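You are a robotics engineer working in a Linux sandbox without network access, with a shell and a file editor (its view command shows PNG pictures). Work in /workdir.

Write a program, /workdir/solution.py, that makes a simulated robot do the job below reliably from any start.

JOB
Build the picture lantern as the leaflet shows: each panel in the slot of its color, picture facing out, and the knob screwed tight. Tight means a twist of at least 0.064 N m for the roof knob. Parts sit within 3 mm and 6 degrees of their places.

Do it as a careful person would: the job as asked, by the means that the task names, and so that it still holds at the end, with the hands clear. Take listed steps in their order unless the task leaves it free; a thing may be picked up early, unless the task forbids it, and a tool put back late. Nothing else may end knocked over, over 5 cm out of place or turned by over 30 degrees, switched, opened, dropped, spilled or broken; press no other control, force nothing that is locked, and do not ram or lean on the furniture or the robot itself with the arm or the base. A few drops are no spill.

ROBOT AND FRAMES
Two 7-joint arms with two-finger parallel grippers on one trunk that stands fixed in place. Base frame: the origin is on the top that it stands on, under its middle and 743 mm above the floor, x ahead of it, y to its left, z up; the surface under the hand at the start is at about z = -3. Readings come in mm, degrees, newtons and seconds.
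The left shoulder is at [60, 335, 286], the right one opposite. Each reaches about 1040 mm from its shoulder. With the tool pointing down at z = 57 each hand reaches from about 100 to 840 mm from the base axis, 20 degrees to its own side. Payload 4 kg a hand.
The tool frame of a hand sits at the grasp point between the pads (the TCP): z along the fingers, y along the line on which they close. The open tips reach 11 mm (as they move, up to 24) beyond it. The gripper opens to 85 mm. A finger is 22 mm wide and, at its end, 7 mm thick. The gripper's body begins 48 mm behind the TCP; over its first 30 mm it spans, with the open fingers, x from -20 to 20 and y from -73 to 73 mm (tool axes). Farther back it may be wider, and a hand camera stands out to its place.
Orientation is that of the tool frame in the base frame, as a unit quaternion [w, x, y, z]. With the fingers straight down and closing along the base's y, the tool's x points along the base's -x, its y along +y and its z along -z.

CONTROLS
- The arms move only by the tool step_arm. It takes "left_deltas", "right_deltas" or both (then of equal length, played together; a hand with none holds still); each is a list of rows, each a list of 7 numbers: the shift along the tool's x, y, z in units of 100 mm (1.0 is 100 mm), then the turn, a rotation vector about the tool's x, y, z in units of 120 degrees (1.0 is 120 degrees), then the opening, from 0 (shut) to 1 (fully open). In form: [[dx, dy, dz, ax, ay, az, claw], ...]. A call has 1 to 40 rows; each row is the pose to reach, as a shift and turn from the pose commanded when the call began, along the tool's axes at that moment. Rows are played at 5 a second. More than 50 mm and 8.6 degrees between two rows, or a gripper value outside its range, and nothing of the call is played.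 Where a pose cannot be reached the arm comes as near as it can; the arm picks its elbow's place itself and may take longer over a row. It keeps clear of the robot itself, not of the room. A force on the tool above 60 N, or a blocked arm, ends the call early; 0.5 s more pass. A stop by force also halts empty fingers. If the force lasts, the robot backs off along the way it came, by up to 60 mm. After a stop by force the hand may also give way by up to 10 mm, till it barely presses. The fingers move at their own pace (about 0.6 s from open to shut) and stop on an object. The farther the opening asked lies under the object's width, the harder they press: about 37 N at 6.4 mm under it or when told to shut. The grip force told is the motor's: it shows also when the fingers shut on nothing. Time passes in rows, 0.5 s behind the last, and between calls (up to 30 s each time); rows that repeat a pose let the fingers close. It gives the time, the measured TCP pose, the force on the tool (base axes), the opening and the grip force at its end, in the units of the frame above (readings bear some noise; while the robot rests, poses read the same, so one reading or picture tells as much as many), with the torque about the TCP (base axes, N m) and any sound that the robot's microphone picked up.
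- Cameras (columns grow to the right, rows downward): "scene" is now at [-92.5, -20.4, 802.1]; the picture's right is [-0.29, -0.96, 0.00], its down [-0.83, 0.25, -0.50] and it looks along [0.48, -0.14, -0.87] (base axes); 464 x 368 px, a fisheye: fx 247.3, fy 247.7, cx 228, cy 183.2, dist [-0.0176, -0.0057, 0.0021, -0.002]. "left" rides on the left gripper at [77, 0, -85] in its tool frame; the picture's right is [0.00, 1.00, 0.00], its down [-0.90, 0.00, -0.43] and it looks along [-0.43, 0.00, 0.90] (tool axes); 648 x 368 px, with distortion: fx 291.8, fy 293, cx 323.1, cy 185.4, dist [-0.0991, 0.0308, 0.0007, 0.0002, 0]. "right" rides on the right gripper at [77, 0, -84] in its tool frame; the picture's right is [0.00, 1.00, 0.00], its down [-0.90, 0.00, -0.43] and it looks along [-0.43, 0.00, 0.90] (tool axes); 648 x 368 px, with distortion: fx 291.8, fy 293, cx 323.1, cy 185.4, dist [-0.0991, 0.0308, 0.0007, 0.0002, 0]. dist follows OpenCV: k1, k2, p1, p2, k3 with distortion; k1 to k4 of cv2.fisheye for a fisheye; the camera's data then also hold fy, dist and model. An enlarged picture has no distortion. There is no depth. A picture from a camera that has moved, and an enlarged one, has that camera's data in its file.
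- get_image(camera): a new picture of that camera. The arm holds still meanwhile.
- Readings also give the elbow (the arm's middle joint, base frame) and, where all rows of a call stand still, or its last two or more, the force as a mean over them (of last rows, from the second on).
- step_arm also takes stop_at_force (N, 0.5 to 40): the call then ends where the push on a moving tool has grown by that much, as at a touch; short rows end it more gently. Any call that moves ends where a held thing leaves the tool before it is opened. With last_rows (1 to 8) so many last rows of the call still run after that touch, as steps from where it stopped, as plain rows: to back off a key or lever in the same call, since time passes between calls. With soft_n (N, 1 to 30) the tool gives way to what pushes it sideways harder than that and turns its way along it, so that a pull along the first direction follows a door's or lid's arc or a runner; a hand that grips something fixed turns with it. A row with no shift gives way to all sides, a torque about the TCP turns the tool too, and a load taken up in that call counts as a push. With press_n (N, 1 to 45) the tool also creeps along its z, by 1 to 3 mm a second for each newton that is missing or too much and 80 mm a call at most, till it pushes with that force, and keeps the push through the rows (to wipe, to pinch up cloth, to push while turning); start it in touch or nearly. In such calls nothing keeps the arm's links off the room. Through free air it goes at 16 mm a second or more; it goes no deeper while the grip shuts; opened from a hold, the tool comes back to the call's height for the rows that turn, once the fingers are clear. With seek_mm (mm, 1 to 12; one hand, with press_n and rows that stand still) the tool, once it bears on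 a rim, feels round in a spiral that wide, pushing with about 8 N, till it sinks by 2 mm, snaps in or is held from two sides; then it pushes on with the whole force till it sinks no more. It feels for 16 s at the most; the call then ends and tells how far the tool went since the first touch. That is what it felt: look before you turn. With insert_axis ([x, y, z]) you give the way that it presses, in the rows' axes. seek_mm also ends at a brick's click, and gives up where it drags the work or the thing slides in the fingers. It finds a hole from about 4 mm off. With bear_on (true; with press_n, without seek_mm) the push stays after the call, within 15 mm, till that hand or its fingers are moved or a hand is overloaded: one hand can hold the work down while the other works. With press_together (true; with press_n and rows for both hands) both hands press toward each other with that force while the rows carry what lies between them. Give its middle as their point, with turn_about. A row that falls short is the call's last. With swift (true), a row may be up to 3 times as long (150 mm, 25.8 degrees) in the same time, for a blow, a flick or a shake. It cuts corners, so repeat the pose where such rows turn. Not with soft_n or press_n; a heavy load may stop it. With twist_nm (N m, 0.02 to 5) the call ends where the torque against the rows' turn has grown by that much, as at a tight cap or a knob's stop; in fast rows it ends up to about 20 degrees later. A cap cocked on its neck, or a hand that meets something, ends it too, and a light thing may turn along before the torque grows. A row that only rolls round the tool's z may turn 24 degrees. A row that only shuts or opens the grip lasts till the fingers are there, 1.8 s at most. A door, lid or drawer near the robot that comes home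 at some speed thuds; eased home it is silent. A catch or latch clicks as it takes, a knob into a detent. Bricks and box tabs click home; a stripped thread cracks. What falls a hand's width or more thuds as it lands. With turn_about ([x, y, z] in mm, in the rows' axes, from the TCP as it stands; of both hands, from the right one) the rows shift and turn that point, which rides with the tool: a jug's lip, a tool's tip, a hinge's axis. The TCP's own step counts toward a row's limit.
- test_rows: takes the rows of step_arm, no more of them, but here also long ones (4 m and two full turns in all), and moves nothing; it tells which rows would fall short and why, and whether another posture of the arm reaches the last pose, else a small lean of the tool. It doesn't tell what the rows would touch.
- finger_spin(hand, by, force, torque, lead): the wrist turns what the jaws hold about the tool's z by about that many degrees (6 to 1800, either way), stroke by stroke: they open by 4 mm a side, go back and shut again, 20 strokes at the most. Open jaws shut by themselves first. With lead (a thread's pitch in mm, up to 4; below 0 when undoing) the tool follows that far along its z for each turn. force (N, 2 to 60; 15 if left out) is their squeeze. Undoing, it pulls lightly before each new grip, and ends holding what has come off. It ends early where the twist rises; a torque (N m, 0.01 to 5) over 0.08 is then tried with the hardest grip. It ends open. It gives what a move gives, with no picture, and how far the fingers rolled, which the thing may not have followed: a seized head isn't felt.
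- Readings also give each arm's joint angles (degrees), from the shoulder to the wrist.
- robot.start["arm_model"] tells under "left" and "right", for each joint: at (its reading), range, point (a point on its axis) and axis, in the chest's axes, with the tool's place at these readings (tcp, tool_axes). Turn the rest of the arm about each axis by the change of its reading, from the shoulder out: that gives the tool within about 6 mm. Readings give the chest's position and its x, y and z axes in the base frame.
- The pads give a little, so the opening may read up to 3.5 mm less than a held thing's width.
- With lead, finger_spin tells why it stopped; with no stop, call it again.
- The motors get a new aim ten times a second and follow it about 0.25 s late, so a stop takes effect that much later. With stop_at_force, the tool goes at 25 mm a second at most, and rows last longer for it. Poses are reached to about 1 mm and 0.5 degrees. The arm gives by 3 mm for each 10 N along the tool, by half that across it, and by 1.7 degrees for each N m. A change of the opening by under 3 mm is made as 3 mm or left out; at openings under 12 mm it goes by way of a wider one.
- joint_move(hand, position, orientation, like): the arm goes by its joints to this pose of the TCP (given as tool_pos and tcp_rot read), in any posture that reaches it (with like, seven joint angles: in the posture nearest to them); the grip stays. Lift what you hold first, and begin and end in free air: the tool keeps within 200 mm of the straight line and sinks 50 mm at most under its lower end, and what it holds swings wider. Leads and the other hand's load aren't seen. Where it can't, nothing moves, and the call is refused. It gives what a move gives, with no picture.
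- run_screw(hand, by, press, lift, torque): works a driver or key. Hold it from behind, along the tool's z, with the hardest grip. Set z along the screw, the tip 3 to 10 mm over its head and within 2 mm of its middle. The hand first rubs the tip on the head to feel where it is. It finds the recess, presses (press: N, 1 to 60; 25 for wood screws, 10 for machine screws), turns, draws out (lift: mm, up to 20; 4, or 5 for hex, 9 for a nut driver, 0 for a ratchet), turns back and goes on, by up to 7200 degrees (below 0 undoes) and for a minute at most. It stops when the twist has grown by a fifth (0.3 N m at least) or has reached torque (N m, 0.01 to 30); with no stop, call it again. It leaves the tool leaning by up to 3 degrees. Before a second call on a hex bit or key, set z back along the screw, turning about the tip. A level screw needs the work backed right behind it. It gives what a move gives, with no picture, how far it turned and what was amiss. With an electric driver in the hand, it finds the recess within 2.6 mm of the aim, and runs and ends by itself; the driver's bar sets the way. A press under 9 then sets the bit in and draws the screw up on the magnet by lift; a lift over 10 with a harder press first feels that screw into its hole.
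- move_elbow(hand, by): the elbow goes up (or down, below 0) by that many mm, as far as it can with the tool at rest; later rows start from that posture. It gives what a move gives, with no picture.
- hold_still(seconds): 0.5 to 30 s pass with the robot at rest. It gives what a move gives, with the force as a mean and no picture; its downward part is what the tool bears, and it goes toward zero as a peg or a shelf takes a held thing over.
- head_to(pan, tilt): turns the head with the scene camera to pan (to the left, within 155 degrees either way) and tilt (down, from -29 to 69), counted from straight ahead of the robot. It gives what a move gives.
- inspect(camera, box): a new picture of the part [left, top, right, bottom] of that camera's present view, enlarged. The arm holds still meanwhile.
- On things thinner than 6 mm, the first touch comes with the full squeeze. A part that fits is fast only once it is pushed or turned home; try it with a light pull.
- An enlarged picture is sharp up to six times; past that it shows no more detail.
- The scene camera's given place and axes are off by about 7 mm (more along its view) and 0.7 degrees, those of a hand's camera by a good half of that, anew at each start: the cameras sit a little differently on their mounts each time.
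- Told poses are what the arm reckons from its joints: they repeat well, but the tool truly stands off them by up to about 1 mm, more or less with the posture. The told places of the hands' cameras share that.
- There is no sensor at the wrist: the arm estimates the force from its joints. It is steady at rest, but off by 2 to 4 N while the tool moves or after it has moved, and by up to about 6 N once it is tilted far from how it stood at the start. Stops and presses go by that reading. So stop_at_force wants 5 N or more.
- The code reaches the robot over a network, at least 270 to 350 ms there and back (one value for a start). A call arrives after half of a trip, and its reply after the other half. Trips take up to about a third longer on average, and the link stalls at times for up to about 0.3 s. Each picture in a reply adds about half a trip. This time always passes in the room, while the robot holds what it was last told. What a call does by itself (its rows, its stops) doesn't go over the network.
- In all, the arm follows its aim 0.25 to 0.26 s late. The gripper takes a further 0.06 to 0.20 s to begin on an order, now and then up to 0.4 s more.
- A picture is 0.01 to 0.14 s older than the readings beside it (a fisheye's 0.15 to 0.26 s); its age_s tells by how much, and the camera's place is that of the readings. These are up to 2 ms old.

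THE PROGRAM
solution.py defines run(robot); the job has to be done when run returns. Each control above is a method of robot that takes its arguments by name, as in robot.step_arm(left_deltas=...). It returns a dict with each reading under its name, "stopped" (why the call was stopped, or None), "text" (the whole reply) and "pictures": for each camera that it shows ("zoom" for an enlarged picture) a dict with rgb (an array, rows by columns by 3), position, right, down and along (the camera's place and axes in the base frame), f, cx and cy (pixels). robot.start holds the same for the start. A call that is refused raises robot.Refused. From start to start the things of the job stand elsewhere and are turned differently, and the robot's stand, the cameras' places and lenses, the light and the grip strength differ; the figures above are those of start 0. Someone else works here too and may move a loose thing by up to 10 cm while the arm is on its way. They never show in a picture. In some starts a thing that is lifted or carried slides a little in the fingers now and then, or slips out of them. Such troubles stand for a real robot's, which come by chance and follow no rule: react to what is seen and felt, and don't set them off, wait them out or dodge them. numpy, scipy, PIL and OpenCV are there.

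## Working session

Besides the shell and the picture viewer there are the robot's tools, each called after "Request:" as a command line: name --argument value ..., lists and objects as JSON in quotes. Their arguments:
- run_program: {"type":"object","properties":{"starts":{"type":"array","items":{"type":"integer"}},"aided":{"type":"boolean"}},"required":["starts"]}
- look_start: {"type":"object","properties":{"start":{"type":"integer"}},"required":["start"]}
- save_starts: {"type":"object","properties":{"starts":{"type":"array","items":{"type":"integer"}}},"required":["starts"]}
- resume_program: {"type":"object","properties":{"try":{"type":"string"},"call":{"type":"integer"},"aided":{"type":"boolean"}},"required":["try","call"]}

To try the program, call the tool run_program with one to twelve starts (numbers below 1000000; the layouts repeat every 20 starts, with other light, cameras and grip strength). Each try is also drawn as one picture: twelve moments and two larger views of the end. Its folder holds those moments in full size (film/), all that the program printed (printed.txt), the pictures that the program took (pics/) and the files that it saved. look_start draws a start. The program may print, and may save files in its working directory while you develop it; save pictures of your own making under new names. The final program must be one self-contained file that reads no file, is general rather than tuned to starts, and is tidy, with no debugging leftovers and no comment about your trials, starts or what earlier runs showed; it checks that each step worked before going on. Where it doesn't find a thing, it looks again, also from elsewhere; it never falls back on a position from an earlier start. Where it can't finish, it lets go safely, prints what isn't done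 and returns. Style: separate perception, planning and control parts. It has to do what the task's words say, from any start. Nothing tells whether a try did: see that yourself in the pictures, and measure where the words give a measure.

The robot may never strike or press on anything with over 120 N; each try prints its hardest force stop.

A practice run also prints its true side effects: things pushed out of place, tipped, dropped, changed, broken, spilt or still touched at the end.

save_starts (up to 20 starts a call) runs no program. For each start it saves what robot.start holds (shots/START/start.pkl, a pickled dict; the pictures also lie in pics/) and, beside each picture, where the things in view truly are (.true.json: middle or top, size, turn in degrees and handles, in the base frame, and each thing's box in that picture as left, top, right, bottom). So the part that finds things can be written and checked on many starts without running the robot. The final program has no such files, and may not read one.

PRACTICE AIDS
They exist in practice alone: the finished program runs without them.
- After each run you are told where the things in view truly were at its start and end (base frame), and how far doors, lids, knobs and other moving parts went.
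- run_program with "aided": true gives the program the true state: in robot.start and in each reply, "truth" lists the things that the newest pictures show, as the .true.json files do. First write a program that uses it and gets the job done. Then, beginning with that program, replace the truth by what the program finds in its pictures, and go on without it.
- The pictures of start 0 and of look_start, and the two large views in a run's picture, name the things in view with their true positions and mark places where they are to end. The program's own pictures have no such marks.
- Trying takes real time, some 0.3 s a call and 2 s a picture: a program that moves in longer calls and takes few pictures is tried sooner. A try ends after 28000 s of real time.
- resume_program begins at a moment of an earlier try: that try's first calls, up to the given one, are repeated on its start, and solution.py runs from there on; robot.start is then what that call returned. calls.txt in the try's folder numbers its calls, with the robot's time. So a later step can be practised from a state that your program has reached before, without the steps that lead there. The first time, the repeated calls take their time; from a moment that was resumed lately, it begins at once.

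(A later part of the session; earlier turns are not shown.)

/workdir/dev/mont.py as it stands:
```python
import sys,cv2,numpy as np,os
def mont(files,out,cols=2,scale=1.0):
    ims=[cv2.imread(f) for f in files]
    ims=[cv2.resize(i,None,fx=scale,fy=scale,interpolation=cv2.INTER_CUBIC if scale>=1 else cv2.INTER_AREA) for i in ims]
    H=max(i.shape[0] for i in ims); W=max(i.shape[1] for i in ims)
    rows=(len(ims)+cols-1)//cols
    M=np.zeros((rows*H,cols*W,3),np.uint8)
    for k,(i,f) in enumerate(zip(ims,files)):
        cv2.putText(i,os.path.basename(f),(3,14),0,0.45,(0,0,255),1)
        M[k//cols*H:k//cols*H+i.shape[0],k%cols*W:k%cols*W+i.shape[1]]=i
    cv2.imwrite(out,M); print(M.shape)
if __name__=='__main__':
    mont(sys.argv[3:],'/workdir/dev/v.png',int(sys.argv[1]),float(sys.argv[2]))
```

```bash
cd /workdir; cat src/60_reach.py src/65_grasp.py src/70_control.py
```

```text
# ======================================================================================
# Planning: reach, routes and viewpoints
# ======================================================================================

def lean(tool):
    """The tool's angle from pointing straight down."""
    return angle(tool[:3, 2], -UP)


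class ArmModel:
    """Closed-form kinematics of an arm that keeps its elbow up."""

    def __init__(self, start, side):
        model = start["arm_model"][side]
        joints = np.array(model["point"])
        self.mirror = HANDS[side]
        self.shoulder = joints[1] + start["chest position"]
        self.upper, self.fore = norm(joints[3] - joints[1]), norm(joints[5] - joints[3])
        self.hand = norm(model["tcp"] - joints[5])
        self.parked = shift(*self.shoulder + [350, 130 * self.mirror, 20]) @ turn(z=180) @ DOWN

    def wrist(self, tool):
        """The wrist's place, from the shoulder."""
        return tool[:3, 3] - self.hand * tool[:3, 2] - self.shoulder

    def posture(self, tool):
        """The seven joint angles."""
        wrist = self.wrist(tool)
        span = np.clip(norm(wrist), self.upper - self.fore + 1, self.upper + self.fore - 1)
        bend = np.degrees(np.arccos((span**2 - self.upper**2 - self.fore**2) / (2 * self.upper * self.fore)))
        rise = np.degrees(np.arccos((span**2 + self.upper**2 - self.fore**2) / (2 * self.upper * span)))
        bearing, pitch = heading(wrist), angle(wrist, UP) - rise
        hand = turn(y=-pitch - bend) @ turn(z=-bearing) @ tool
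        swivel = wrap(2 * heading(hand[:3, 2])) / 2
        flex = angle(hand[:3, 2], UP) * np.sign(hand[0, 2])
        roll = heading(-(turn(y=-flex) @ turn(z=-swivel) @ hand)[:3, 0])
        return np.array([-self.mirror * bearing, pitch, 0, bend, self.mirror * swivel, flex, self.mirror * roll])

    def strain(self, tool):
        """A cost that grows towards the joints' limits and is infinite out of reach."""
        bearing, _, _, bend, swivel, flex, roll = self.posture(tool)
        twist = wrap(swivel + roll)
        roll = twist - swivel * min(1, abs(flex) / 30)
        room = np.array([(143.5 - bend) / 6, (bend - 18) / 25, (112 - abs(flex)) / 20, (120 - abs(bearing)) / 20,
                         (165 - max(abs(roll), abs(twist))) / 50])
        return np.inf if room.min() < 0 else (np.maximum(0, 1 - room) ** 2).sum() + 0.2 * (twist / 180) ** 2

    def awkwardness(self, point):
        """How badly a point suits this arm for work from above."""
        away = point - self.shoulder
        return min(self.strain(shift(*point) @ turn(z=heading(away) + 180) @ DOWN), 3) + norm(away) / 200

    def arc(self, start, end, bulge, last_joint):
        """Poses from start to end; the wrist swings round the shoulder and rolls the way that it is free to."""
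        def describe(tool, near=0.0):
            wrist, slant = self.wrist(tool), swing(-UP, tool[:3, 2])
            roll = near + wrap(heading((slant.T @ tool)[:3, 0]) - heading(wrist) - near)
            return [norm(wrist[:2]), heading(wrist), tool[2, 3], roll, *turn_vector(slant)]

        def poses(count):
            states = np.linspace(describe(start, -self.mirror * last_joint), describe(end), count)
            states[:, 0] += bulge * np.sin(np.linspace(0, np.pi, count))
            for radius, bearing, height, roll, *slant in states:
                tool = turn(*slant) @ turn(z=bearing + roll + 180) @ DOWN
                x, y, _ = self.shoulder + radius * turn(z=bearing)[:3, 0] + self.hand * tool[:3, 2]
                yield shift(x, y, height) @ tool

        steps = np.array([gap(a, b) for a, b in itertools.pairwise(poses(9))])
        return list(poses(int(8 * (steps / [38, 7.5]).max()) + 2))


def plan_route(model, start, last_joint, end, moving, bodies, floor):
    """Up, across at the lowest clear height above the floor, and down. moving: bodies in the tool's frame."""
    lowest = max(start[2, 3], end[2, 3], floor)
    detours = sorted(itertools.product(range(0, 200, 20), (0, -70, 70, -150, 150)), key=lambda d: d[0] + abs(d[1]))
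    for margin, (rise, bulge) in itertools.product((20, 4), detours):
        path = model.arc(*(placed(tool, np.r_[tool[:2, 3], lowest + rise]) for tool in (start, end)), bulge, last_joint)
        in_reach = [np.isfinite(model.strain(tool)) for tool in path[:-1]]
        if in_reach == sorted(in_reach) and all(
                clearance(shape, tool @ pose, bodies, margin) >= margin for tool in path[1:] for shape, pose in moving):
            return path + [end]
    raise Trouble("the hand has no clear way")


def plan_viewpoint(model, mount, points, screens, bodies, wish, partner=None):
    """A clear tool pose whose camera sees the points, or None.

    wish: azimuth, elevation and distance of the camera; partner: another eye, whose line of sight is best crossed.
    """
    (azimuth, elevation, distance), centre, options = wish, points.mean(axis=0), []
    for offset in range(-180, 180, 15):
        camera = shift(*centre) @ turn(z=azimuth + offset - 90) @ turn(x=90 + elevation) @ shift(z=-distance)
        tool = camera @ inv(mount)
        hidden = 1 - unhidden(points, camera[:3, 3], screens).mean()
        in_line = 0 if partner is None else np.cos(np.radians(azimuth + offset - heading(partner - centre))) ** 4
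        options.append((model.strain(tool) + (offset / 70) ** 2 + 6 * hidden + 2 * in_line, tool))
    for cost, tool in sorted(options, key=lambda option: option[0]):
        if np.isfinite(cost) and clearance(gripper(85), tool, bodies) > 22:
            return tool
    return None


# ======================================================================================
# Planning: grips, places and ways into the seats
# ======================================================================================

STANDOFF = 55.0


@dataclass
class Grip:
    tool: np.ndarray  # the tool's pose in the part's frame
    width: float
    opening: float  # on the way there
    cost: float


@dataclass
class Transfer:
    side: str
    grip: Grip
    place: Place
    final: bool  # whether the place is the part's seat


def pinches(point, spin, pitch, width, cost):
    """Grips that have a point of the part 4 mm inside the finger tips, with a wide and a narrow opening."""
    tool = shift(*point) @ turn(z=spin) @ turn(y=pitch) @ DOWN @ shift(z=4 - finger_reach(width))
    return [Grip(tool, width, min(width + room, 85), cost + extra) for room, extra in ((22, 0), (8, 0.4))]


def grips_of(part):
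    """All the ways to hold a part."""
    pitches, grips = range(-120, 121, 15), []
    if part.shape is PANEL:
        for spin, pitch in itertools.product((90, -90), range(-90, 91, 15)):
            point = apply(shift(z=44) @ turn(z=spin) @ turn(y=pitch), [0, 0, 6])
            grips += pinches(point, spin, pitch, 4, abs(pitch) / 30)
        for spin, pitch, depth, z in itertools.product((0, 180), pitches, (1.2, 5, 9), (62, 45, 28)):
            if abs(pitch) >= 30:
                sine, cosine = np.abs(turn(y=pitch)[[0, 2], 2])
                x = (11 * cosine + 4 * sine - depth) * np.sign(pitch) * (-1 if spin else 1)
                grips += pinches((x, 0, z), spin, pitch, 66, 3 - depth / 9 + (62 - z) / 100)
    elif part.shape is ROOF:
        for spin, pitch in itertools.product(range(0, 360, 90), range(-45, 46, 15)):
            grips += pinches((0, 0, 35 + abs(pitch) / 12), spin, pitch, 25.4, abs(pitch) / 40)
    else:
        low, high, width = (11, 14, 36) if part.shape is LIGHT else (6, 9.5, 25.5)
        level = heading(part.pose[2, :3])
        for spin, pitch in itertools.product(level + np.arange(0, 360, 15), pitches):
            z = np.interp(abs(pitch), [0, 20, 50, 90], [low, high, high, low])
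            grips += pinches((0, 0, z), spin, pitch, width, abs(pitch) / 60)
    return grips


def seats_of(part):
    """The part's seat in all the turns that are right."""
    step = 360 if part.shape is PANEL else 90 if part.folds else 15
    return [(0.0, part.seat.turned(spin)) for spin in range(0, 360, step)]


def free_spots(part, bench, count=3):
    """Places on the board, in the base's frame, that have the most room round them."""
    spots = np.array(list(itertools.product((-20, 10, 40), (-200, -160, -120, 120, 160, 200), [0.0])))
    room = np.min([shape.distance(apply(inv(pose) @ bench.board, spots + 8 * UP)) for shape, pose in bench.standing(part)], axis=0)
    chosen = []
    for spot in spots[np.argsort(-room)]:
        if all(norm(spot - other) > 65 for other in chosen):
            chosen.append(spot)
    return [bench.board_turn @ shift(*spot) for spot in chosen[:count]]


def rests_of(part, bench, tilts):
    """Places on the bare board where the part, turned up to one of the (tilt, cost), can be let go."""
    upright = placed(swing(part.pose[:3, 2], UP) @ part.pose, np.zeros(3))
    axis, places = unit(np.cross(UP, part.pose[:3, 2])), []
    for degrees, cost in tilts:
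        pose = turn(*axis * degrees) @ upright
        if part.shape is PANEL:
            pose = turn(y=-90 * np.sign(part.pose[2, 0]))
        pose = pose @ shift(*-part.shape.middle)
        pose = shift(z=2 - apply(pose, part.shape.corners)[:, 2].min()) @ pose
        for spot, spin in itertools.product(free_spots(part, bench), range(0, 360, 30)):
            place = Place(bench.base, spot @ turn(z=spin) @ pose)
            if clearance(part.shape, place.pose, bench.standing(part)) > 15:
                places.append((cost, place))
    return places


def stages_of(part, bench):
    """Lists of (cost, place) where a part can be set down to get a better grip on it, the most useful first."""
    if part.shape is PANEL:
        racks = [rack for rack in bench.racks() if clearance(PANEL, rack.pose, bench.standing(part, rack)) > 5]
        yield [(0.0, Place(rack, side, 10)) for rack in racks for side in SIDES[::2]]
        yield [(angle(place.pose[:3, 2], [1, 0, 0]) / 30, place) for _, place in rests_of(part, bench, [(90, 0)])]
    elif part.shape is ROOF:
        yield rests_of(part, bench, [(0, 0)])
    else:
        yield rests_of(part, bench, [(0, 0), (12, 0.4), (24, 2)])
        yield rests_of(part, bench, [(90, 0)])


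def reach_cost(model, tool):
    if lean(tool) > 62:
        return np.inf
    return model.strain(tool) + model.strain(tool @ shift(z=-STANDOFF)) + (lean(tool) / 50) ** 4 + lean(tool) / 100


def crowding_cost(tool, width, opening, part, bench):
    """A cost that grows as the hand, there and on its way there, comes near anything but the part."""
    hand, bodies = gripper(round(opening)), bench.obstacles(part)
    deepest = tool @ shift(z=finger_reach(width) - finger_reach(opening))
    room = clearance(hand, deepest, bodies, 8)
    if room < -0.5:
        return np.inf
    standoff = tool @ shift(z=-STANDOFF)
    way = [tool @ shift(z=-STANDOFF / 2), standoff, shift(z=50) @ standoff, shift(z=100) @ standoff]
    beside = min(clearance(hand, pose, bench.standing(part), 15) for pose in [deepest, *way])
    if beside < -0.5:
        return np.inf
    trespass = 12 - min(clearance(hand, pose, bench.verge, 12) for pose in (tool, standoff))
    return max(0, 1 - room) + (1 - beside / 15) ** 2 + trespass / 6


def cheapest(options, further_cost, count=1):
    """The best of the (cost, option) pairs once a further cost, dear to work out and never negative, is added."""
    best = []
    for cost, option in sorted(options, key=lambda pair: pair[0]):
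        if not np.isfinite(cost) or (len(best) == count and cost >= best[-1][0]):
            break
        total = cost + further_cost(option)
        if np.isfinite(total):
            best = sorted(best + [(total, option)], key=lambda pair: pair[0])[:count]
    return best


def plan_place(part, bench, model, grip, places):
    """The best of the (cost, place) that a hand with this grip can get to, in a list; it is empty if there is none."""
    options = [(cost + reach_cost(model, place.pose @ grip.tool), place) for cost, place in places]
    return cheapest(options, lambda place: crowding_cost(place.pose @ grip.tool, grip.width, grip.width + 10, part, bench))


def plan_transfer(part, bench, models, preferred, failed):
    """Hand, grip and place that bring a part to its seat, or else to where it can be gripped better.

    failed: tool poses from which taking the part has not worked; grips near them are shunned.
    """
    def pick_cost(pick):
        return crowding_cost(part.pose @ pick[1].tool, pick[1].width, pick[1].opening, part, bench)

    def shunning(tool):
        return sum(np.exp(-norm(np.divide(gap(tool, other), (15, 25)))) for other in failed)

    def suits_seat(grip):
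        """The knob is screwed about the tool's axis, and a panel's edges must stay free."""
        return lean(grip.tool) < (1 if part.shape is KNOB else 50) and grip.width < 60

    picks = [(grip.cost + shunning(tool) + reach_cost(model, tool) + 0.3 * (side != preferred), (side, grip))
             for grip in grips_of(part) for tool in [part.pose @ grip.tool] for side, model in models.items()]
    for stage, places in enumerate(itertools.chain([seats_of(part)], stages_of(part, bench))):
        plans, kinds = [], {}
        for cost, (side, grip) in picks:
            if stage or suits_seat(grip):
                kinds.setdefault((side, grip.width, *grip.tool[2, :3].round(2)), []).append((cost, (side, grip)))
        for cost, (side, grip) in itertools.chain(*(cheapest(kind, pick_cost, 2) for kind in kinds.values())):
            plans += [(cost + more, Transfer(side, grip, place, stage == 0))
                      for more, place in plan_place(part, bench, models[side], grip, places)]
        if plans:
            return min(plans, key=lambda plan: plan[0])[1]
    raise Trouble(f"no hand can get at the {part.name}")


def way_in(place):
    """A part's poses from just over the rim down into its place, wiggling where it enters."""
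    rim = place.pose @ shift(z=place.depth)
    wiggle = [shift(*ring(0.5, z, 5)[k % 5]) for k, z in enumerate(np.arange(0.5, -2.5, -0.15))]
    return [rim @ pose for pose in (shift(z=3), *wiggle, shift(z=-3), shift(z=-place.depth - 0.5))]


# ======================================================================================
# Control
# ======================================================================================

class Trouble(Exception):
    """A step did not work."""


class Arm:
    """Moves one hand and keeps its latest reading."""

    def __init__(self, robot, side):
        self.robot, self.side, self.reading = robot, side, robot.start
        self.model = ArmModel(robot.start, side)
        self.camera = Camera(robot, side, robot.start["pictures"][side], lambda: self.tool)
        self.opening = 85.0

    @property
    def tool(self):
        pose = shift(*self.reading[f"{self.side}_tool_pos"])
        pose[:3, :3] = Rotation.from_quat(np.roll(self.reading[f"{self.side}_tcp_rot"], -1)).as_matrix()
        return pose

    @property
    def width(self):
        return self.reading[f"{self.side}_gripper_width"]

    @property
    def loaded(self):
        return self.width > self.opening + 2 and "left the tool" not in str(self.reading.get("stopped"))

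    @property
    def joints(self):
        return self.reading[f"{self.side}_joint angles"]

    @property
    def body(self):
        return gripper(round(self.width)), self.tool

    def call(self, control, **arguments):
        """Runs one of the robot's controls. Returns why it stopped early, or None."""
        try:
            self.reading = control(**arguments)
        except self.robot.Refused as refusal:
            raise Trouble(f"the {self.side} arm refused a move: {refusal}") from refusal
        return self.reading["stopped"]

    def follow(self, poses, pace=45.0, **options):
        """Goes through the poses, at most pace mm a row. Returns why it stopped early, or None."""
        path = [self.tool]
        for start, end in itertools.pairwise([self.tool, *poses]):
            step = step_between(start, end)
            count = int(max(norm(step[:3]) / pace, norm(step[3:]) / 8)) + 1
            path += [start @ nudge(step * (k + 1) / count) for k in range(count)]
        for first in range(0, len(path) - 1, 40):
            steps = np.array([step_between(path[first], pose) for pose in path[first + 1:first + 41]])
            rows = np.c_[steps[:, :3] / 100, steps[:, 3:] / 120, np.full(len(steps), self.opening / 85)]
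            if stopped := self.call(self.robot.step_arm, **{f"{self.side}_deltas": rows.tolist()}, **options):
                return stopped
        return None

    def move(self, poses, **options):
        """Goes through the poses in free air and checks that it got there."""
        stopped = self.follow(poses, **options)
        if stopped:
            raise Trouble(f"the {self.side} hand was stopped: {stopped}")
        if max(gap(self.tool, poses[-1])) > 2:
            self.follow(poses[-1:], **options)
        if max(gap(self.tool, poses[-1])) > 4:
            raise Trouble(f"the {self.side} hand fell short")

    def feel_to(self, target):
        """Goes slowly and exactly to the target unless it touches something. Returns how far it stayed off."""
        for _ in range(3):
            touched = self.follow([target], pace=5, stop_at_force=8)
            if touched or gap(self.tool, target)[0] < 0.9:
                break
        return gap(self.tool, target)[0]

    def travel(self, target, bodies, floor, load=()):
        """Goes over the bodies to the target; load holds what is carried, in the tool's frame."""
        moving = [(gripper(round(max(self.width, self.opening))), np.eye(4)), *load]
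        if abs(self.joints[2]) > 30:
            self.call(self.robot.move_elbow, hand=self.side, by=200)
        self.move(plan_route(self.model, self.tool, self.joints[-1], target, moving, bodies, floor))

    def untangle(self):
        """Goes up and then, by its joints, into the usual posture high over the parking place."""
        goal = shift(z=90) @ self.model.parked
        self.follow([placed(self.tool, np.r_[self.tool[:2, 3], goal[2, 3]])], pace=25)
        self.call(self.robot.joint_move, hand=self.side, position=goal[:3, 3].tolist(), like=self.model.posture(goal).tolist(),
                  orientation=np.roll(Rotation.from_matrix(goal[:3, :3]).as_quat(), 1).tolist())

    def set_opening(self, opening):
        self.opening = float(np.clip(opening, 0, 85))
        self.follow([self.tool] * 2)

    def screw(self):
        """Turns the knob on by one stroke and lets go of it. Returns whether the full twist was reached."""
        stopped = self.call(self.robot.finger_spin, hand=self.side, by=120, lead=THREAD_PITCH, torque=KNOB_TORQUE)
        self.opening = 38.0
        return "torque asked" in str(stopped)
```

```bash
cd /workdir; cat dev/debug.py dev/lg.sh dev/pc.py dev/ed.py dev/resume.py dev/dv.py; ls runs/019_start1; tail -5 runs/019_start1/printed.txt; tail -12 runs/019_start1/log.txt | cut -c1-250
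```

```text
# ---- development logging ----
import time, pickle, traceback
np.set_printoptions(precision=2, suppress=True, linewidth=200, legacy='1.25')
_LOG = open('log.txt', 'w'); _N = [0]; _T = [0.0]; _TRUTH = {}; _B = [None]
_NAMES = {'base': 'lantern base', 'tea light': 'battery tea light', 'roof': 'lantern roof', 'knob': 'roof knob', 'green panel': 'tulip panel', 'yellow panel': 'sun panel', 'orange panel': 'leaf panel', 'blue panel': 'snowflake panel'}
def log(*a): print(f'[{_N[0]} {_T[0]:.0f}s]', *a, file=_LOG, flush=True)
def _ps(p): return 'None' if p is None else f"{p[:3,3].round(1)} yaw {heading(p[:3,0]):.1f} tilt {tilt(p):.1f}"
def _tr(part):
    t = _TRUTH.get(_NAMES.get(part.name))
    return '' if t is None or part.pose is None else f"| vs truth {(part.middle - t['centre']).round(1)} tilt {t['tilt']}"
class _Spy:
    def __init__(s, r): s.r = r; s.start = r.start; s.Refused = r.Refused
    def __getattr__(s, n):
        def f(**k):
            _N[0] += 1
            o = getattr(s.r, n)(**k)
            _T[0] = o.get('time_s', _T[0])
            for t in o.get('truth', []): _TRUTH[t['name']] = t
            if o.get('stopped'): log('   STOP', n, o['stopped'].split(';')[0].replace('the force on the tool changed by as much as was asked', 'touch'))
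            for line in o['text'].split('\n'):
                if 'sound' in line or 'heard' in line: log('   SOUND', line)
            if n in ('finger_spin', 'joint_move'): log('  ', n, o.get('fingers rolled'), np.round(o[k['hand'] + '_joint angles']).astype(int))
            return o
        return f
def _wrap(owner, name, after=None, before=None):
    g = globals(); f = getattr(owner, name) if owner else g[name]
    def w(*a, **k):
        if before: before(*a, **k)
        r = f(*a, **k)
        if after: after(r, *a, **k)
        return r
    setattr(owner, name, w) if owner else g.__setitem__(name, w)
_LAST = []
_FITS = []
_wrap(View, '__init__', lambda r, v, *a: setattr(v, 'call', _N[0]))
def _shape_name(sh):
    return next((k for k, v in globals().items() if v is sh), None) or next(f'gripper({w})' for w in range(100) if gripper(w) is sh)
def _fit(r, part, starts, views, others, **k):
    import sys
    _LAST.append(f'{r.edges:.2f}/{r.paint:.2f}')
    _FITS.append(dict(call=_N[0], part=part.name, by=sys._getframe(2).f_code.co_name, starts=starts, views=[(v.call, v.pose) for v in views], others=[(_shape_name(s), p) for s, p in others],
                      kw=k, pose=r.pose, edges=r.edges, paint=r.paint, truth=_TRUTH.get(_NAMES.get(part.name))))
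_wrap(None, 'best_fit', _fit)
_wrap(Arm, 'set_opening', lambda r, a, o: log('  opening', round(o), a.width, a.tool[:3, 3].round(1), a.reading[a.side + '_force']))
_wrap(None, 'recognise', lambda r, part, *a, **k: part.name != 'base' and log('  recognise', part.name, _ps(r.pose), _LAST[-1]))
_wrap(None, 'picture_side', lambda r, *a: log('  picture_side', round(r, 3)))
_wrap(None, 'calibrate', lambda r, s, *a: log('calibrate', len(s), step_between(np.eye(4), r[0]), _ps(r[1])))
_wrap(None, 'plan_transfer', lambda r, part, *a: log('plan', r.side, 'final', r.final, 'w', r.grip.width, r.grip.opening, 'pitch', round(lean(r.grip.tool)), 'leans', round(lean(part.pose @ r.grip.tool)), round(lean(r.place.pose @ r.grip.tool)), 'to', r.place.holder.name, _ps(r.place.pose)))
_wrap(Lookout, 'find_base', lambda r, s: log('head', step_between(np.eye(4), s.head.correction), 'turn', heading(s.bench.board_turn[:3, 0]), _tr(s.bench.base)))
_wrap(Lookout, 'examine', lambda r, s, p: log('examine', p.name, _ps(p.pose), _LAST[-1], _tr(p)))
_wrap(Lookout, 'confirm', lambda r, s, a, p: log('confirm', _ps(p.pose), _LAST[-1], _tr(p)))
def _rel(p, h):
    if p.seat and h is p.seat.holder:
        q = inv(p.seat.pose) @ p.pose; return np.r_[q[:3, 3], turn_vector(swing(UP, q[:3, 2]))[:2], wrap(heading(q[:3, 0]) * p.folds) / max(p.folds, 1)]
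    return step_between(h.pose, p.pose)
_wrap(Lookout, 'measure', lambda r, s, p, h, *a, **k: log('  measure', p.name, _rel(p, h), _LAST[-2:], h.name, _ps(h.pose), (wrap(_TRUTH['roof knob']['yaw'] - _TRUTH['lantern roof']['yaw']) if 'roof knob' in _TRUTH and 'lantern roof' in _TRUTH and p.name in ('knob', 'roof') else '')))
def _force(a): return f"F {np.array(a.reading[a.side + '_force'])} w {a.width}"
_wrap(Builder, 'guide', lambda r, s, a, p, poses, **k: log('  guide', len(poses), 'short', step_between(poses[-1], p.pose), _force(a)))
_wrap(Arm, 'travel', lambda r, a, t, *x, **k: log('  travel', a.side, t[:3, 3].round(), 'lean', round(lean(t)), np.round(a.joints).astype(int)))
def _save(tag):
    b = _B[0]
    pickle.dump(dict(poses={p.name: p.pose for p in [b.bench.base] + b.bench.parts}, corr={c.name: c.correction for c in [b.lookout.head] + [a.camera for a in b.arms.values()]},
                     pending=[p.name for p in b.pending], openings={h: a.opening for h, a in b.arms.items()}, start=b.robot.start, head=b.lookout.head.lens), open(f'state_{_N[0]}_{tag}.pkl', 'wb'))
_wrap(Builder, 'transfer', before=lambda s, p: (_B.__setitem__(0, s), log('=== transfer', p.name), _save(p.name.split()[0])))
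_print = print
def print(*a, **k):
    _print(*a, **k)
    if 'file' not in k: log('PRINT', *a, _LAST[-2:])
_run = run
def run(robot):
    t0 = time.time()
    try: _run(_Spy(robot))
    except Exception: log(traceback.format_exc()); _print('CRASH')
    finally: pickle.dump(_FITS, open('fits.pkl', 'wb')); log('real time', round(time.time() - t0), 'cpu', round(time.process_time()))
# lg.sh run start from to [pattern to drop]
awk -v a=$3 -v b=$4 '{n=substr($1,2)+0; if ($0 !~ /^\[/ || (n>=a && n<=b)) print}' /workdir/runs/$1_start$2/log.txt | grep -vE "${5:-recognise}" | sed -E "s/ +/ /g; s/\[ /[/g; s/ \]/]/g; s/'//g; s/ tilt 0.0//; s/ [0-9]+s\]/]/" | cut -c1-190
"""pc.py run start cols scale call... : montage of the pictures of these calls"""
import sys,glob,subprocess
def pics(run,start):
    d=f'/workdir/runs/{run}_start{start}'
    calls=[int(l.split()[0]) for l in open(d+'/calls.txt') if l.split()[-1]=='inspect']
    fs=sorted(glob.glob(d+'/pics/*_zoom.png'),key=lambda f:int(f.split('/')[-1].split('_')[0]))
    return dict(zip(calls[-len(fs):],fs))
if __name__=='__main__':
    m=pics(*sys.argv[1:3])
    subprocess.run(['python','/workdir/dev/mont.py',*sys.argv[3:5],*[m[int(c)] for c in sys.argv[5:] if int(c) in m]])
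def sub(f,a,b):
    import glob
    f=(glob.glob(f'/workdir/src/{f}*.py') or [f'/workdir/{f}'])[0]
    s=open(f).read(); assert s.count(a)==1,(f,a,s.count(a)); open(f,'w').write(s.replace(a,b))
def between(f,a,b,new):
    "replace from the start of a up to (not including) b"
    import glob
    f=(glob.glob(f'/workdir/src/{f}*.py') or [f'/workdir/{f}'])[0]
    s=open(f).read(); assert s.count(a)==1,(f,a,s.count(a)); i=s.index(a); j=s.index(b,i+len(a)) if b else len(s); open(f,'w').write(s[:i]+new+s[j:])


def resumed(robot, path):
    st = pickle.load(open(path, 'rb'))
    spy = _Spy(robot); spy.start = st['start']
    b = Builder(spy)
    r = spy.hold_still(seconds=0.5)
    for a in b.arms.values():
        a.reading = r; a.camera.correction = st['corr'][a.side]; a.opening = st['openings'][a.side]
    b.lookout.head.correction = st['corr']['scene']
    for p in [b.bench.base] + b.bench.parts: p.pose = st['poses'][p.name]
    b.pending = [p for p in b.bench.parts if p.name in st['pending']]
    _B[0] = b
    return b
import glob,json,os,pickle,sys,time
for _f in sorted(glob.glob('/workdir/src/*.py')): exec(compile(open(_f).read(),_f,'exec'))
np.set_printoptions(precision=2,suppress=True,linewidth=200)
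def loadview(f,corr=np.eye(4)):
    p=json.load(open(f.replace('.png','.json'))); p['rgb']=cv2.imread(f)[:,:,::-1]; return View(p,corr)
def draw(view,items,others=(),z=2,gain=1.0):
    im=cv2.resize(np.clip(view.rgb[:,:,::-1]*gain,0,255).astype(np.uint8),None,fx=z,fy=z,interpolation=cv2.INTER_CUBIC)
    cols=[(255,0,255),(255,255,0),(0,255,0),(0,0,255),(255,0,0),(0,255,255),(255,255,255)]
    for k,(shape,pose) in enumerate(items):
        _,px,_=seen_edges(shape,pose,view,others,most=2000)
        for p in (px+0.5)*z-0.5: cv2.circle(im,(int(round(p[0]*16)),int(round(p[1]*16))),8,cols[k%7],-1,cv2.LINE_AA,4)
    return im
def grid(ims,cols,out='/workdir/dev/v.png'):
    H=max(i.shape[0] for i in ims); W=max(i.shape[1] for i in ims); rows=(len(ims)+cols-1)//cols
    M=np.zeros((rows*H,cols*W,3),np.uint8)
    for k,i in enumerate(ims): M[k//cols*H:k//cols*H+i.shape[0],k%cols*W:k%cols*W+i.shape[1]]=i
    cv2.imwrite(out,M)
def label(im,t):
    cv2.putText(im,t,(3,13),0,0.42,(0,0,0),3); cv2.putText(im,t,(3,13),0,0.42,(255,255,255),1); return im
def ps(p): return f"{p[:3,3].round(2)} yaw {heading(p[:3,0]):.2f} tilt {angle(p[:3,2],UP):.2f}"
def fk(st,side,q):
    m=st['arm_model'][side]; T=np.eye(4); pts=[]
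    for i in range(7):
        p=np.array(m['point'][i]); pts.append(apply(T,p))
        T=T@shift(*p)@turn(*np.array(m['axis'][i])*(q[i]-m['at'][i]))@shift(*-p)
    return np.array(pts+[apply(T,m['tcp'])])+st['chest position']
def surveys():
    for f in sorted(glob.glob('/workdir/runs/00[89]_*/survey.pkl'),key=lambda f:int(f.split('start')[1].split('/')[0])):
        yield int(f.split('start')[1].split('/')[0]),pickle.load(open(f,'rb'))
BN=Bench(); PARTS={'lantern base':BN.base,'battery tea light':BN.light,'lantern roof':BN.roof,'roof knob':BN.knob,'tulip panel':BN.panels[3],'sun panel':BN.panels[2],'leaf panel':BN.panels[0],'snowflake panel':BN.panels[1]}
def corrected(K,s,l):
    if l['cam']=='scene':
        t,p=K[s]['scene_fit']; return View(l['pic'],inv(t)@K[s]['left'][1]@inv(p)@t)
    return View(l['pic'],K[s][l['cam']][0])
calls.txt
film
film.png
log.txt
pics
printed.txt
solution.py
state_149_orange.pkl
state_191_blue.pkl
state_229_yellow.pkl
state_264_green.pkl
state_69_tea.pkl
state_95_tea.pkl
Trying again: the tea light slipped out of the fingers.
Trying again: the green panel does not sit right.
[277 531s]   travel right [202.  80. 118.] lean 0 [ 59  32 -17 104  13  46   5]
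[278 536s]   travel left [393. 146. 229.] lean 27 [ 16  29  -1  89 -15  84 -32]
[281 536s]   measure green panel [10.34  2.09 22.29  0.24  0.17  0.14] ['0.74/0.93', '0.86/0.77'] base [248.   78.9   7.5] yaw -3.0 tilt 0.0 
[282 540s]   guide 2 short [ 0.47  0.26 -0.9   0.34 -0.39 -0.34] F [ 0.   3.8 -0.4] w 3.9
[285 540s]   measure green panel [ 0.72 -0.15 16.37  0.29 -0.27 -0.32] ['0.73/0.94', '0.85/0.71'] base [247.9  78.7   7.3] yaw -2.9 tilt 0.0 
[286 550s]   guide 22 short [-0.65 -0.23  1.56 -0.29  0.29  0.17] F [-0.5  4.8  3.8] w 3.9
[289 550s]   measure green panel [-0.17  0.61  0.33 -0.11  0.01  0.34] ['0.79/0.96', '0.81/0.65'] base [248.3  79.1   7.6] yaw -2.9 tilt 0.0 
[290 554s]   opening 15 14.8 [212.7  81.2  95.3] [-0.3, 4.7, 2.1]
[294 556s]   measure green panel [-0.01  0.62  2.58  0.34  2.6   0.15] ['0.74/0.88', '0.74/0.75'] base [248.4  79.1   7.6] yaw -2.9 tilt 0.0 
[294 556s] PRINT Trying again: the green panel does not sit right. ['0.74/0.88', '0.74/0.75']
[297 565s]   travel left [415. 459. 306.] lean 0 [-14  10   8  96  -1  74  22]
[298 571s]   travel right [ 413. -464.  306.] lean 0 [-8 10 16 96 -3 74 24]
```

```bash
cd /workdir; tail -8 runs/019_start1/calls.txt; ls -la --time-style=full-iso runs/019_start1 runs/019_start1/pics | tail -5; ls -la --time-style=full-iso runs/019_start1/*.*;  python dev/pc.py 019 1 3 0.8 292 293 294 299 300 301 302 303; free -m
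```

```text
296 564.2 s step_arm
297 565.2 s step_arm
298 570.8 s step_arm
299 571.2 s inspect
300 571.9 s inspect
301 572.4 s inspect
302 573.4 s inspect
303 573.8 s inspect
-rw-r--r-- 1 agent agent 247953 1970-01-01 00:00:00.000000000 +0000 341_zoom.png
-rw-r--r-- 1 agent agent    192 1970-01-01 00:00:00.000000000 +0000 342_zoom.json
-rw-r--r-- 1 agent agent 287074 1970-01-01 00:00:00.000000000 +0000 342_zoom.png
-rw-r--r-- 1 agent agent    191 1970-01-01 00:00:00.000000000 +0000 343_zoom.json
-rw-r--r-- 1 agent agent 289568 1970-01-01 00:00:00.000000000 +0000 343_zoom.png
-rw-r--r-- 1 agent agent    6068 1970-01-01 00:00:00.000000000 +0000 runs/019_start1/calls.txt
-rw-r--r-- 1 agent agent 1535261 1970-01-01 00:00:00.000000000 +0000 runs/019_start1/film.png
-rw-r--r-- 1 agent agent   15099 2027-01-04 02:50:37.147427172 +0000 runs/019_start1/log.txt
-rw-r--r-- 1 agent agent     106 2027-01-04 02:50:29.208736242 +0000 runs/019_start1/printed.txt
-rw-r--r-- 1 agent agent   75794 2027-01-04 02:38:48.021608976 +0000 runs/019_start1/solution.py
-rw-r--r-- 1 agent agent 2464923 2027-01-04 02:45:10.015845789 +0000 runs/019_start1/state_149_orange.pkl
-rw-r--r-- 1 agent agent 2464921 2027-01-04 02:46:40.532726597 +0000 runs/019_start1/state_191_blue.pkl
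-rw-r--r-- 1 agent agent 2464919 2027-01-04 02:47:58.703208294 +0000 runs/019_start1/state_229_yellow.pkl
-rw-r--r-- 1 agent agent 2464917 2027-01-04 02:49:19.460031625 +0000 runs/019_start1/state_264_green.pkl
-rw-r--r-- 1 agent agent 2464925 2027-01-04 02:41:49.166222510 +0000 runs/019_start1/state_69_tea.pkl
-rw-r--r-- 1 agent agent 2464925 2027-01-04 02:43:08.860043122 +0000 runs/019_start1/state_95_tea.pkl
(1113, 1554, 3)
               total        used        free      shared  buff/cache   available
Mem:            3984         380        3241          13         591        3604
Swap:              0           0           0
```

View /workdir/dev/v.png

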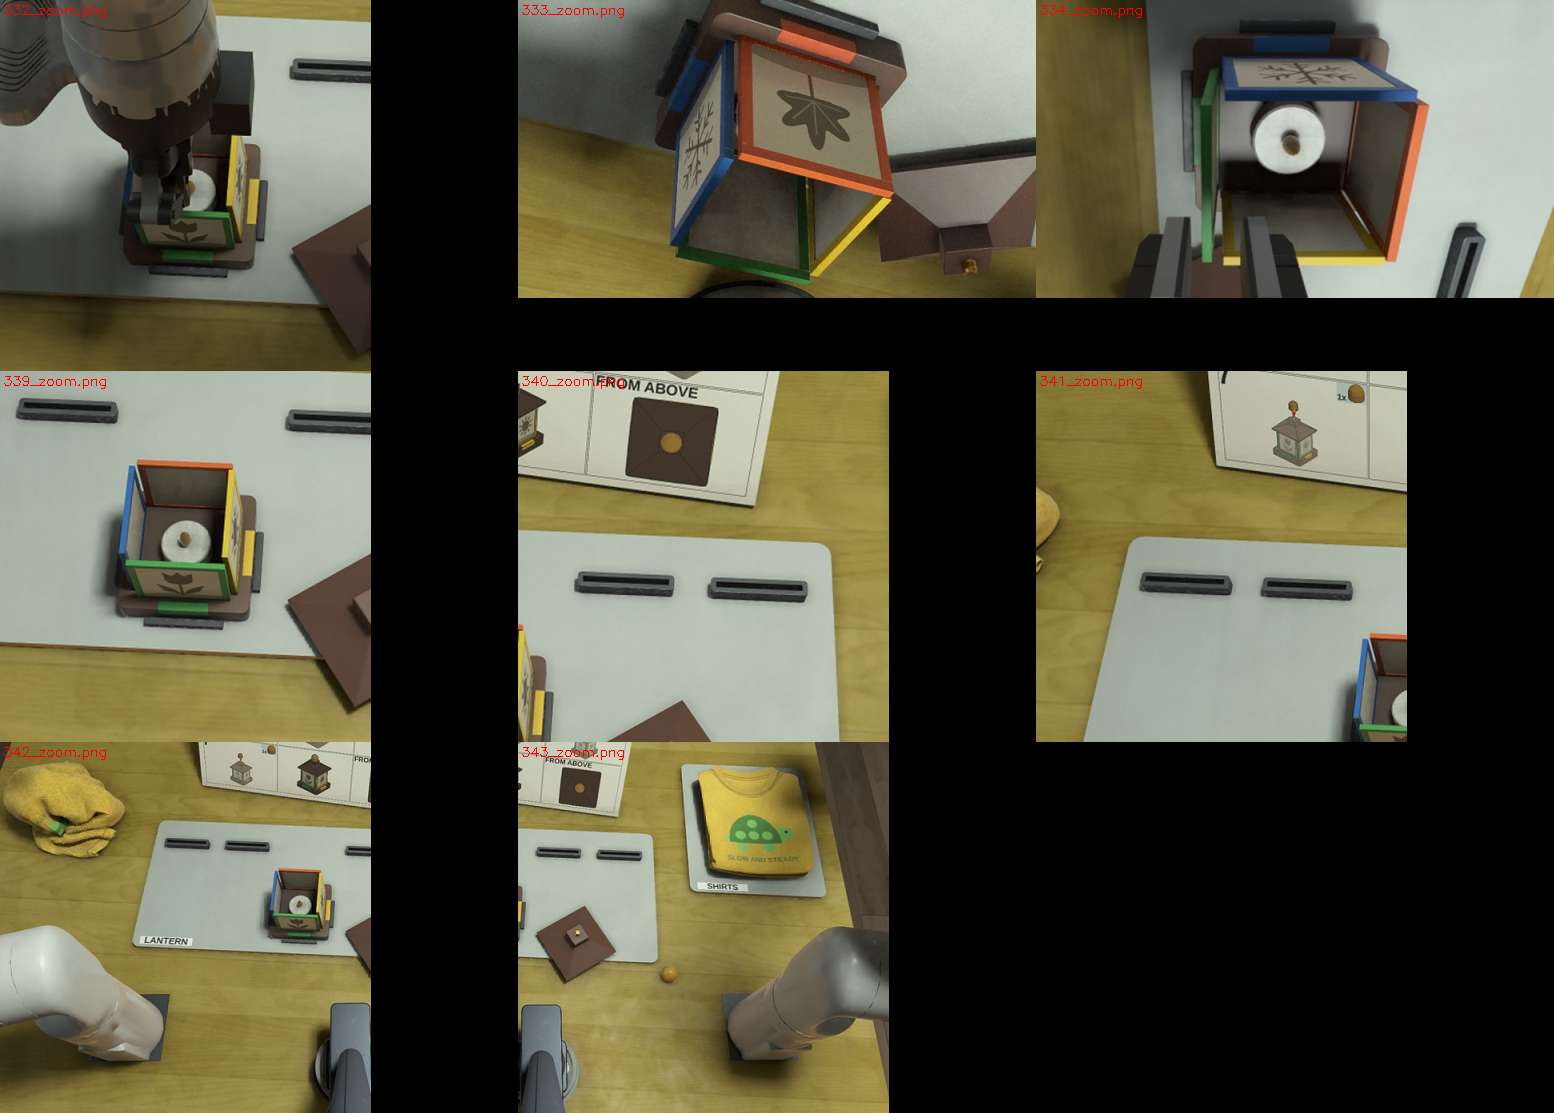

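```bash
cd /workdir; sh dev/lg.sh 019 7 296 400 | head -70; sh dev/lg.sh 019 7 448 512
```

```text
[296] === transfer yellow panel
[298] travel left [347. 337. 214.] lean 17 [10 13 29 114 -18 69 -30]
[300] travel left [347. 141. 214.] lean 17 [38 22 0 99 6 74 17]
[301] picture_side 0.121
[301] examine yellow panel [267.3 227. -1.] yaw -174.9 tilt 3.4 0.95/0.91 | vs truth [-0.1 -0.2 -0.1] tilt 4
[301] plan right final True w 4 26 pitch 0 leans 3 0 to base [170.1 -29. 3.] yaw -84.8
[302] travel left [407. 464. 306.] lean 0 [-2 9 24 97 -4 74 26]
[304] travel right [260. 226. 124.] lean 3 [70 46 -4 70 6 62 20]
[305] confirm [268.4 227.3 -0.8] yaw -174.6 tilt 3.8 0.97/0.71 | vs truth [0.8 0.1 0.1] tilt 4
[307] opening -6 4.0 [263.9 226.7 69.6] [-1.2, -0.3, 0.1]
[308] guide 1 short [0.12 -0.1 -0.32 0.01 0.16 0.] F [-0.5 0.8 -1.2] w 4.0
[309] travel right [171. -39. 110.] lean 0 [49 22 -25 127 17 34 98]
[311] measure yellow panel [9.51 -4.97 49.2 4.08 0.56 -0.63] [0.62/0.87, 0.92/0.55] base [167.1 7.1 -0.8] yaw 5.3 
[312] STOP step_arm stopped in row 7 (right hand): touch
[312] guide 2 short [2.93 -0.89 12.42 0.6 -0.18 -0.41] F [0.4 0.2 0.4] w 4.0
[314] measure yellow panel [3.44 -1.84 34.31 0.28 -0.08 -0.63] [0.72/0.86, 0.92/0.63] base [167.1 7.2 -0.9] yaw 5.3 
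[315] STOP step_arm stopped in row 2 (right hand): touch
[315] guide 2 short [2.94 -2.08 16.98 0.51 -0.08 -0.28] F [-0.3 0.3 0.5] w 4.0
[317] measure yellow panel [2.59 -1.22 30.46 0.09 -0.06 -0.27] [0.70/0.85, 0.92/0.62] base [167. 7.1 -0.7] yaw 5.4 
[318] STOP step_arm stopped in row 2 (right hand): touch
[318] guide 2 short [1.98 -1.41 13.51 -0.36 0.07 -0.27] F [-0.8 -0.2 0.4] w 4.0
[320] measure yellow panel [2.18 -0.16 25.49 -1.02 -0.17 -0.08] [0.74/0.84, 0.91/0.63] base [167.1 7.2 -0.9] yaw 5.4 
[321] STOP step_arm stopped in row 3 (right hand): touch
[321] guide 2 short [1.53 0.16 7.46 0.48 -0.11 0.26] F [-0.2 0.6 0.2] w 4.0
[323] measure yellow panel [1.37 0.22 22.3 0.11 -0.19 0.4] [0.70/0.88, 0.93/0.60] base [167.2 7.3 -1.1] yaw 5.4 
[324] STOP step_arm stopped in row 3 (right hand): touch
[324] guide 2 short [-1.17 -0.17 5.54 -0.46 -0.17 -0.06] F [-1.2 -0.1 -0.2] w 4.0
[326] measure yellow panel [-0.78 -0.9 30. 1.25 0.17 -0.35] [0.71/0.90, 0.92/0.59] base [167.3 7.2 -1.2] yaw 5.4 
[327] STOP step_arm stopped in row 2 (right hand): touch
[327] guide 2 short [-0.66 -1.95 12.63 0.91 0.3 -0.24] F [-0.6 -0.5 -0.3] w 4.0
[329] measure yellow panel [-0.86 -2.05 31.46 1.38 0.33 -0.45] [0.73/0.89, 0.93/0.58] base [167.2 7.3 -1.] yaw 5.5 
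[330] STOP step_arm stopped in row 3 (right hand): touch
[330] guide 2 short [0.16 -2.61 13.59 0.23 0.39 -0.23] F [-0.4 -0.3 0.1] w 4.0
[332] measure yellow panel [-0.04 -2.7 24.52 -0.85 0.06 -0.11] [0.70/0.88, 0.93/0.64] base [167.6 7.4 -1.2] yaw 5.9 
[333] guide 2 short [0.04 -1.72 0.79 -0.52 -0.28 0.47] F [-3.5 -0.9 1.5] w 4.0
[335] measure yellow panel [0.26 -2.17 22.57 0.65 -0.03 -0.03] [0.70/0.88, 0.93/0.61] base [167.5 7.2 -0.7] yaw 6.0 
[336] guide 2 short [0.09 -2.1 0.75 -0.03 -0. -0.15] F [-7.3 -2.6 4.5] w 4.0
[338] measure yellow panel [0.19 -2.49 10.17 -2.24 -0.6 -0.01] [0.75/0.89, 0.88/0.69] base [167.7 7.3 -0.9] yaw 6.2 
[339] guide 1 short [0.28 0.96 -2.09 0. 0. 0.11] F [-5.6 -0.3 -0.4] w 4.0
[341] measure yellow panel [-0.32 -0.94 15.72 -0.98 -0.14 0.] [0.70/0.87, 0.94/0.67] base [169. 7.2 -0.7] yaw 6.3 
[342] STOP step_arm stopped in row 24 (right hand): touch
[342] guide 22 short [-0.28 -1.59 11.14 -0.05 0.04 0.11] F [-2.3 -0.7 0.6] w 4.0
[344] measure yellow panel [-0.18 -0.84 9.96 0.4 -0.12 0.31] [0.71/0.88, 0.92/0.60] base [167.8 7.1 -0.8] yaw 6.3 
[345] guide 1 short [-0.26 0.43 0.46 -0. -0. -0.11] F [-0.9 -0.6 -0.3] w 4.0
[347] measure yellow panel [-0.13 -0.6 14.74 0.31 -0.14 0.23] [0.72/0.88, 0.92/0.63] base [167.8 7.2 -1.] yaw 6.3 
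[348] guide 1 short [0.22 0.21 -0.18 0.11 -0. 0.11] F [-0.4 -0.3 -0.4] w 4.0
[350] measure yellow panel [-0.17 -1.09 17.21 -0.2 -0.05 0.22] [0.71/0.87, 0.94/0.60] base [168. 7.2 -1.1] yaw 6.2 
[351] STOP step_arm stopped in row 26 (right hand): touch
[351] guide 22 short [-0. -1.6 8.14 -0.54 -0.04 0.22] F [-3.7 -0.6 0.5] w 4.0
[353] measure yellow panel [0.42 -1.77 9.31 -0.39 -0.17 0.11] [0.72/0.89, 0.89/0.67] base [168. 7.2 -1.3] yaw 6.3 
[354] guide 1 short [0.33 0.24 -0.38 -0.11 0.01 -0.] F [-3.9 0.9 -0.7] w 4.0
[356] measure yellow panel [0.53 -1.46 18.3 -1.18 -0.02 -0.21] [0.74/0.85, 0.92/0.66] base [168.1 7.2 -1.4] yaw 6.3 
[357] guide 2 short [-0.09 -1.09 0.11 -0.15 -0.08 -0.2] F [-5.5 -0.7 -0.3] w 4.0
[359] measure yellow panel [-0.02 -1.25 17.41 -0.22 -0.03 0.06] [0.71/0.88, 0.92/0.63] base [168. 7.2 -1.] yaw 6.3 
[360] STOP step_arm stopped in row 25 (right hand): touch
[360] guide 22 short [0.31 -1.33 11.19 -0. -0.26 0.18] F [-4.8 0.4 0.3] w 4.0
[362] measure yellow panel [0.06 -0.63 9.15 1.06 -0.15 0.52] [0.69/0.89, 0.91/0.60] base [168.2 7.3 -1.1] yaw 6.3 
[363] guide 1 short [-0.1 1.41 -0.88 0.13 0.21 -0.35] F [-4.5 -1.2 -0.9] w 4.0
[365] measure yellow panel [-0.2 -1.12 17.21 0.17 -0.09 -0.05] [0.70/0.88, 0.91/0.62] base [169.6 7.4 -1.5] yaw 6.3 
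[366] STOP step_arm stopped in row 24 (right hand): touch
[366] guide 22 short [0.21 -1.65 11.34 -0.3 -0.17 0.3] F [-6.1 0.7 0.6] w 4.0
[368] measure yellow panel [0.12 -1.46 10.93 0.43 -0.09 0.21] [0.72/0.90, 0.90/0.63] base [169.8 7.2 -1.9] yaw 6.3 
[369] guide 1 short [-0.34 1.41 -0.92 0.48 0.32 0.1] F [-5. -0.3 -0.6] w 4.0
[369] PRINT Trying again: the yellow panel did not go in. [0.72/0.90, 0.90/0.63]
[370] guide 1 short [0.01 2.84 0.82 0.58 0.08 -0.11] F [0. 1. -0.6] w 4.0
[371] travel right [267. 224. 92.] lean 3 [65 48 -6 74 3 55 25]
[372] travel left [299. 419. 210.] lean 27 [-13 16 35 117 -24 75 -20]
[375] measure yellow panel [-2.79 2.28 31.59 -0.82 5.26 -178.63] [0.66/0.00, 0.86/0.72] rack [269.5 227. -8.9] yaw 5.0 
[376] guide 2 short [0.32 0.71 -0.63 0.21 -0.19 -0.09] F [-0.2 0.3 0.4] w 4.0
[379] measure yellow panel [-0.44 -0.26 14.06 0.13 -0.34 179.85] [0.54/0.00, 0.82/0.74] rack [269.4 227.5 -9.8] yaw 5.0 
[448] guide 1 short [0.34 0.48 0.23 -0.01 -0.16 -0.] F [0.2 0.6 -0.6] w 4.0
[451] measure yellow panel [-0.27 -0.56 13.71 0.1 0.07 179.78] [0.53/0.00, 0.79/0.71] rack [269.3 227.6 -9.8] yaw 5.1 
[452] STOP step_arm stopped in row 16 (right hand): touch
[452] guide 22 short [-0.16 0.19 10.61 0.05 -0.06 -0.22] F [-0.7 -0.2 3.] w 4.0
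[452] PRINT Lowering the yellow panel where it is: the yellow panel did not go in. [0.53/0.00, 0.79/0.71]
[453] STOP step_arm stopped in row 2 (right hand): touch
[454] opening 15 14.8 [269.7 227.8 68.9] [0.1, 1.0, -0.1]
[457] travel left [407. 464. 306.] lean 0 [-4 10 21 97 -4 74 26]
[459] travel right [408. -465. 306.] lean 0 [-2 10 24 97 -4 74 26]
[470] === transfer yellow panel
[472] travel left [348. 339. 214.] lean 17 [4 13 21 114 -16 68 -32]
[474] travel left [349. 142. 214.] lean 17 [33 22 -6 99 8 74 15]
[475] picture_side 0.121
[475] examine yellow panel [268.9 227.8 -1.2] yaw -174.8 tilt 4.0 0.95/0.91 | vs truth [0.2 -0.4 -0.3] tilt 4
[475] plan right final True w 4 26 pitch 0 leans 4 0 to base [173.3 -28.5 2.1] yaw -84.0
[477] travel left [407. 464. 306.] lean 0 [-7 10 18 96 -3 75 25]
[479] travel right [260. 227. 124.] lean 4 [69 47 -6 70 9 62 18]
[480] confirm [270. 227.9 -0.9] yaw -174.5 tilt 4.4 0.96/0.73 | vs truth [1. -0.3 -0.] tilt 4
[482] opening -6 4.0 [264.6 228.3 70.3] [-1.6, -0.3, -0.3]
[483] guide 1 short [0.17 0.62 -0.21 -0.08 0.08 -0.] F [-0.7 0.2 -1.2] w 4.0
[484] STOP step_arm stopped in row 9 (right hand): the held thing left the tool
[484] SOUND heard: thud
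[484] PRINT Trying again: the yellow panel slipped out of the fingers. [0.95/0.91, 0.96/0.73]
[485] travel right [408. -465. 306.] lean 0 [0 10 26 97 -4 74 26]
[494] === transfer yellow panel
[496] travel left [356. -25. 190.] lean 17 [44 38 -2 77 -5 81 -22]
[498] travel left [212. -90. 190.] lean 17 [64 36 -20 82 20 79 20]
[499] picture_side 0.184
[499] examine yellow panel [212.1 17.3 19.9] yaw -173.1 tilt 103.7 0.88/1.00 | vs truth [-0.2 -0.7 -0.6] tilt 104
[499] plan left final False w 66 85 pitch 60 leans 44 60 to rack [310.9 -188.9 -1.9] yaw 6.0
[500] travel left [286. 25. 63.] lean 44 [31 53 -2 91 -25 74 -23]
[501] confirm [211.8 17. 19.6] yaw -173.1 tilt 103.3 0.93/1.00 | vs truth [-0.5 -0.9 -0.6] tilt 104
[504] opening 56 66.0 [248.1 20.6 23.7] [-0.8, -2.1, 1.2]
[505] guide 1 short [0.1 -0.13 0.33 -0. -0.11 -0.01] F [-1.9 -1.7 0.1] w 66.0
[505] PRINT Trying again: the hand has no clear way. [0.88/1.00, 0.93/1.00]
[506] guide 1 short [-0.44 -0.24 -0.75 -0. 0. -0.] F [-0.8 -2.5 0.1] w 66.0
[506] PRINT Lowering the yellow panel where it is: the hand has no clear way. [0.88/1.00, 0.93/1.00]
[507] STOP step_arm stopped in row 13 (left hand): touch
[508] opening 77 77.2 [248.4 20.7 23.8] [-2.1, -2.3, 1.0]
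[510] travel left [407. 464. 306.] lean 0 [-12 9 12 96 -2 74 24]
[511] === transfer yellow panel
```

```bash
cd /workdir; python dev/pc.py 019 7 3 0.8 310 311 343 344 377 378 379 497 501; ls runs/019_start7/film; grep -n "" runs/019_start7/calls.txt | sed -n 310,316p; ls runs/019_start7/pics | sed -n 700,716p
```

```text
(1113, 1554, 3)
00_0s.png
01_52s.png
02_97s.png
03_174s.png
04_247s.png
05_381s.png
06_528s.png
07_772s.png
08_926s.png
09_1153s.png
10_1353s.png
11_1624s.png
310:310 625.8 s inspect
311:311 626.2 s inspect
312:312 629.5 s step_arm
313:313 629.8 s inspect
314:314 630.3 s inspect
315:315 632.6 s step_arm
316:316 632.9 s inspect
725_zoom.png
726_zoom.json
726_zoom.png
729_zoom.json
729_zoom.png
731_zoom.json
731_zoom.png
733_zoom.json
733_zoom.png
742_zoom.json
742_zoom.png
743_zoom.json
743_zoom.png
746_zoom.json
746_zoom.png
748_zoom.json
748_zoom.png
```

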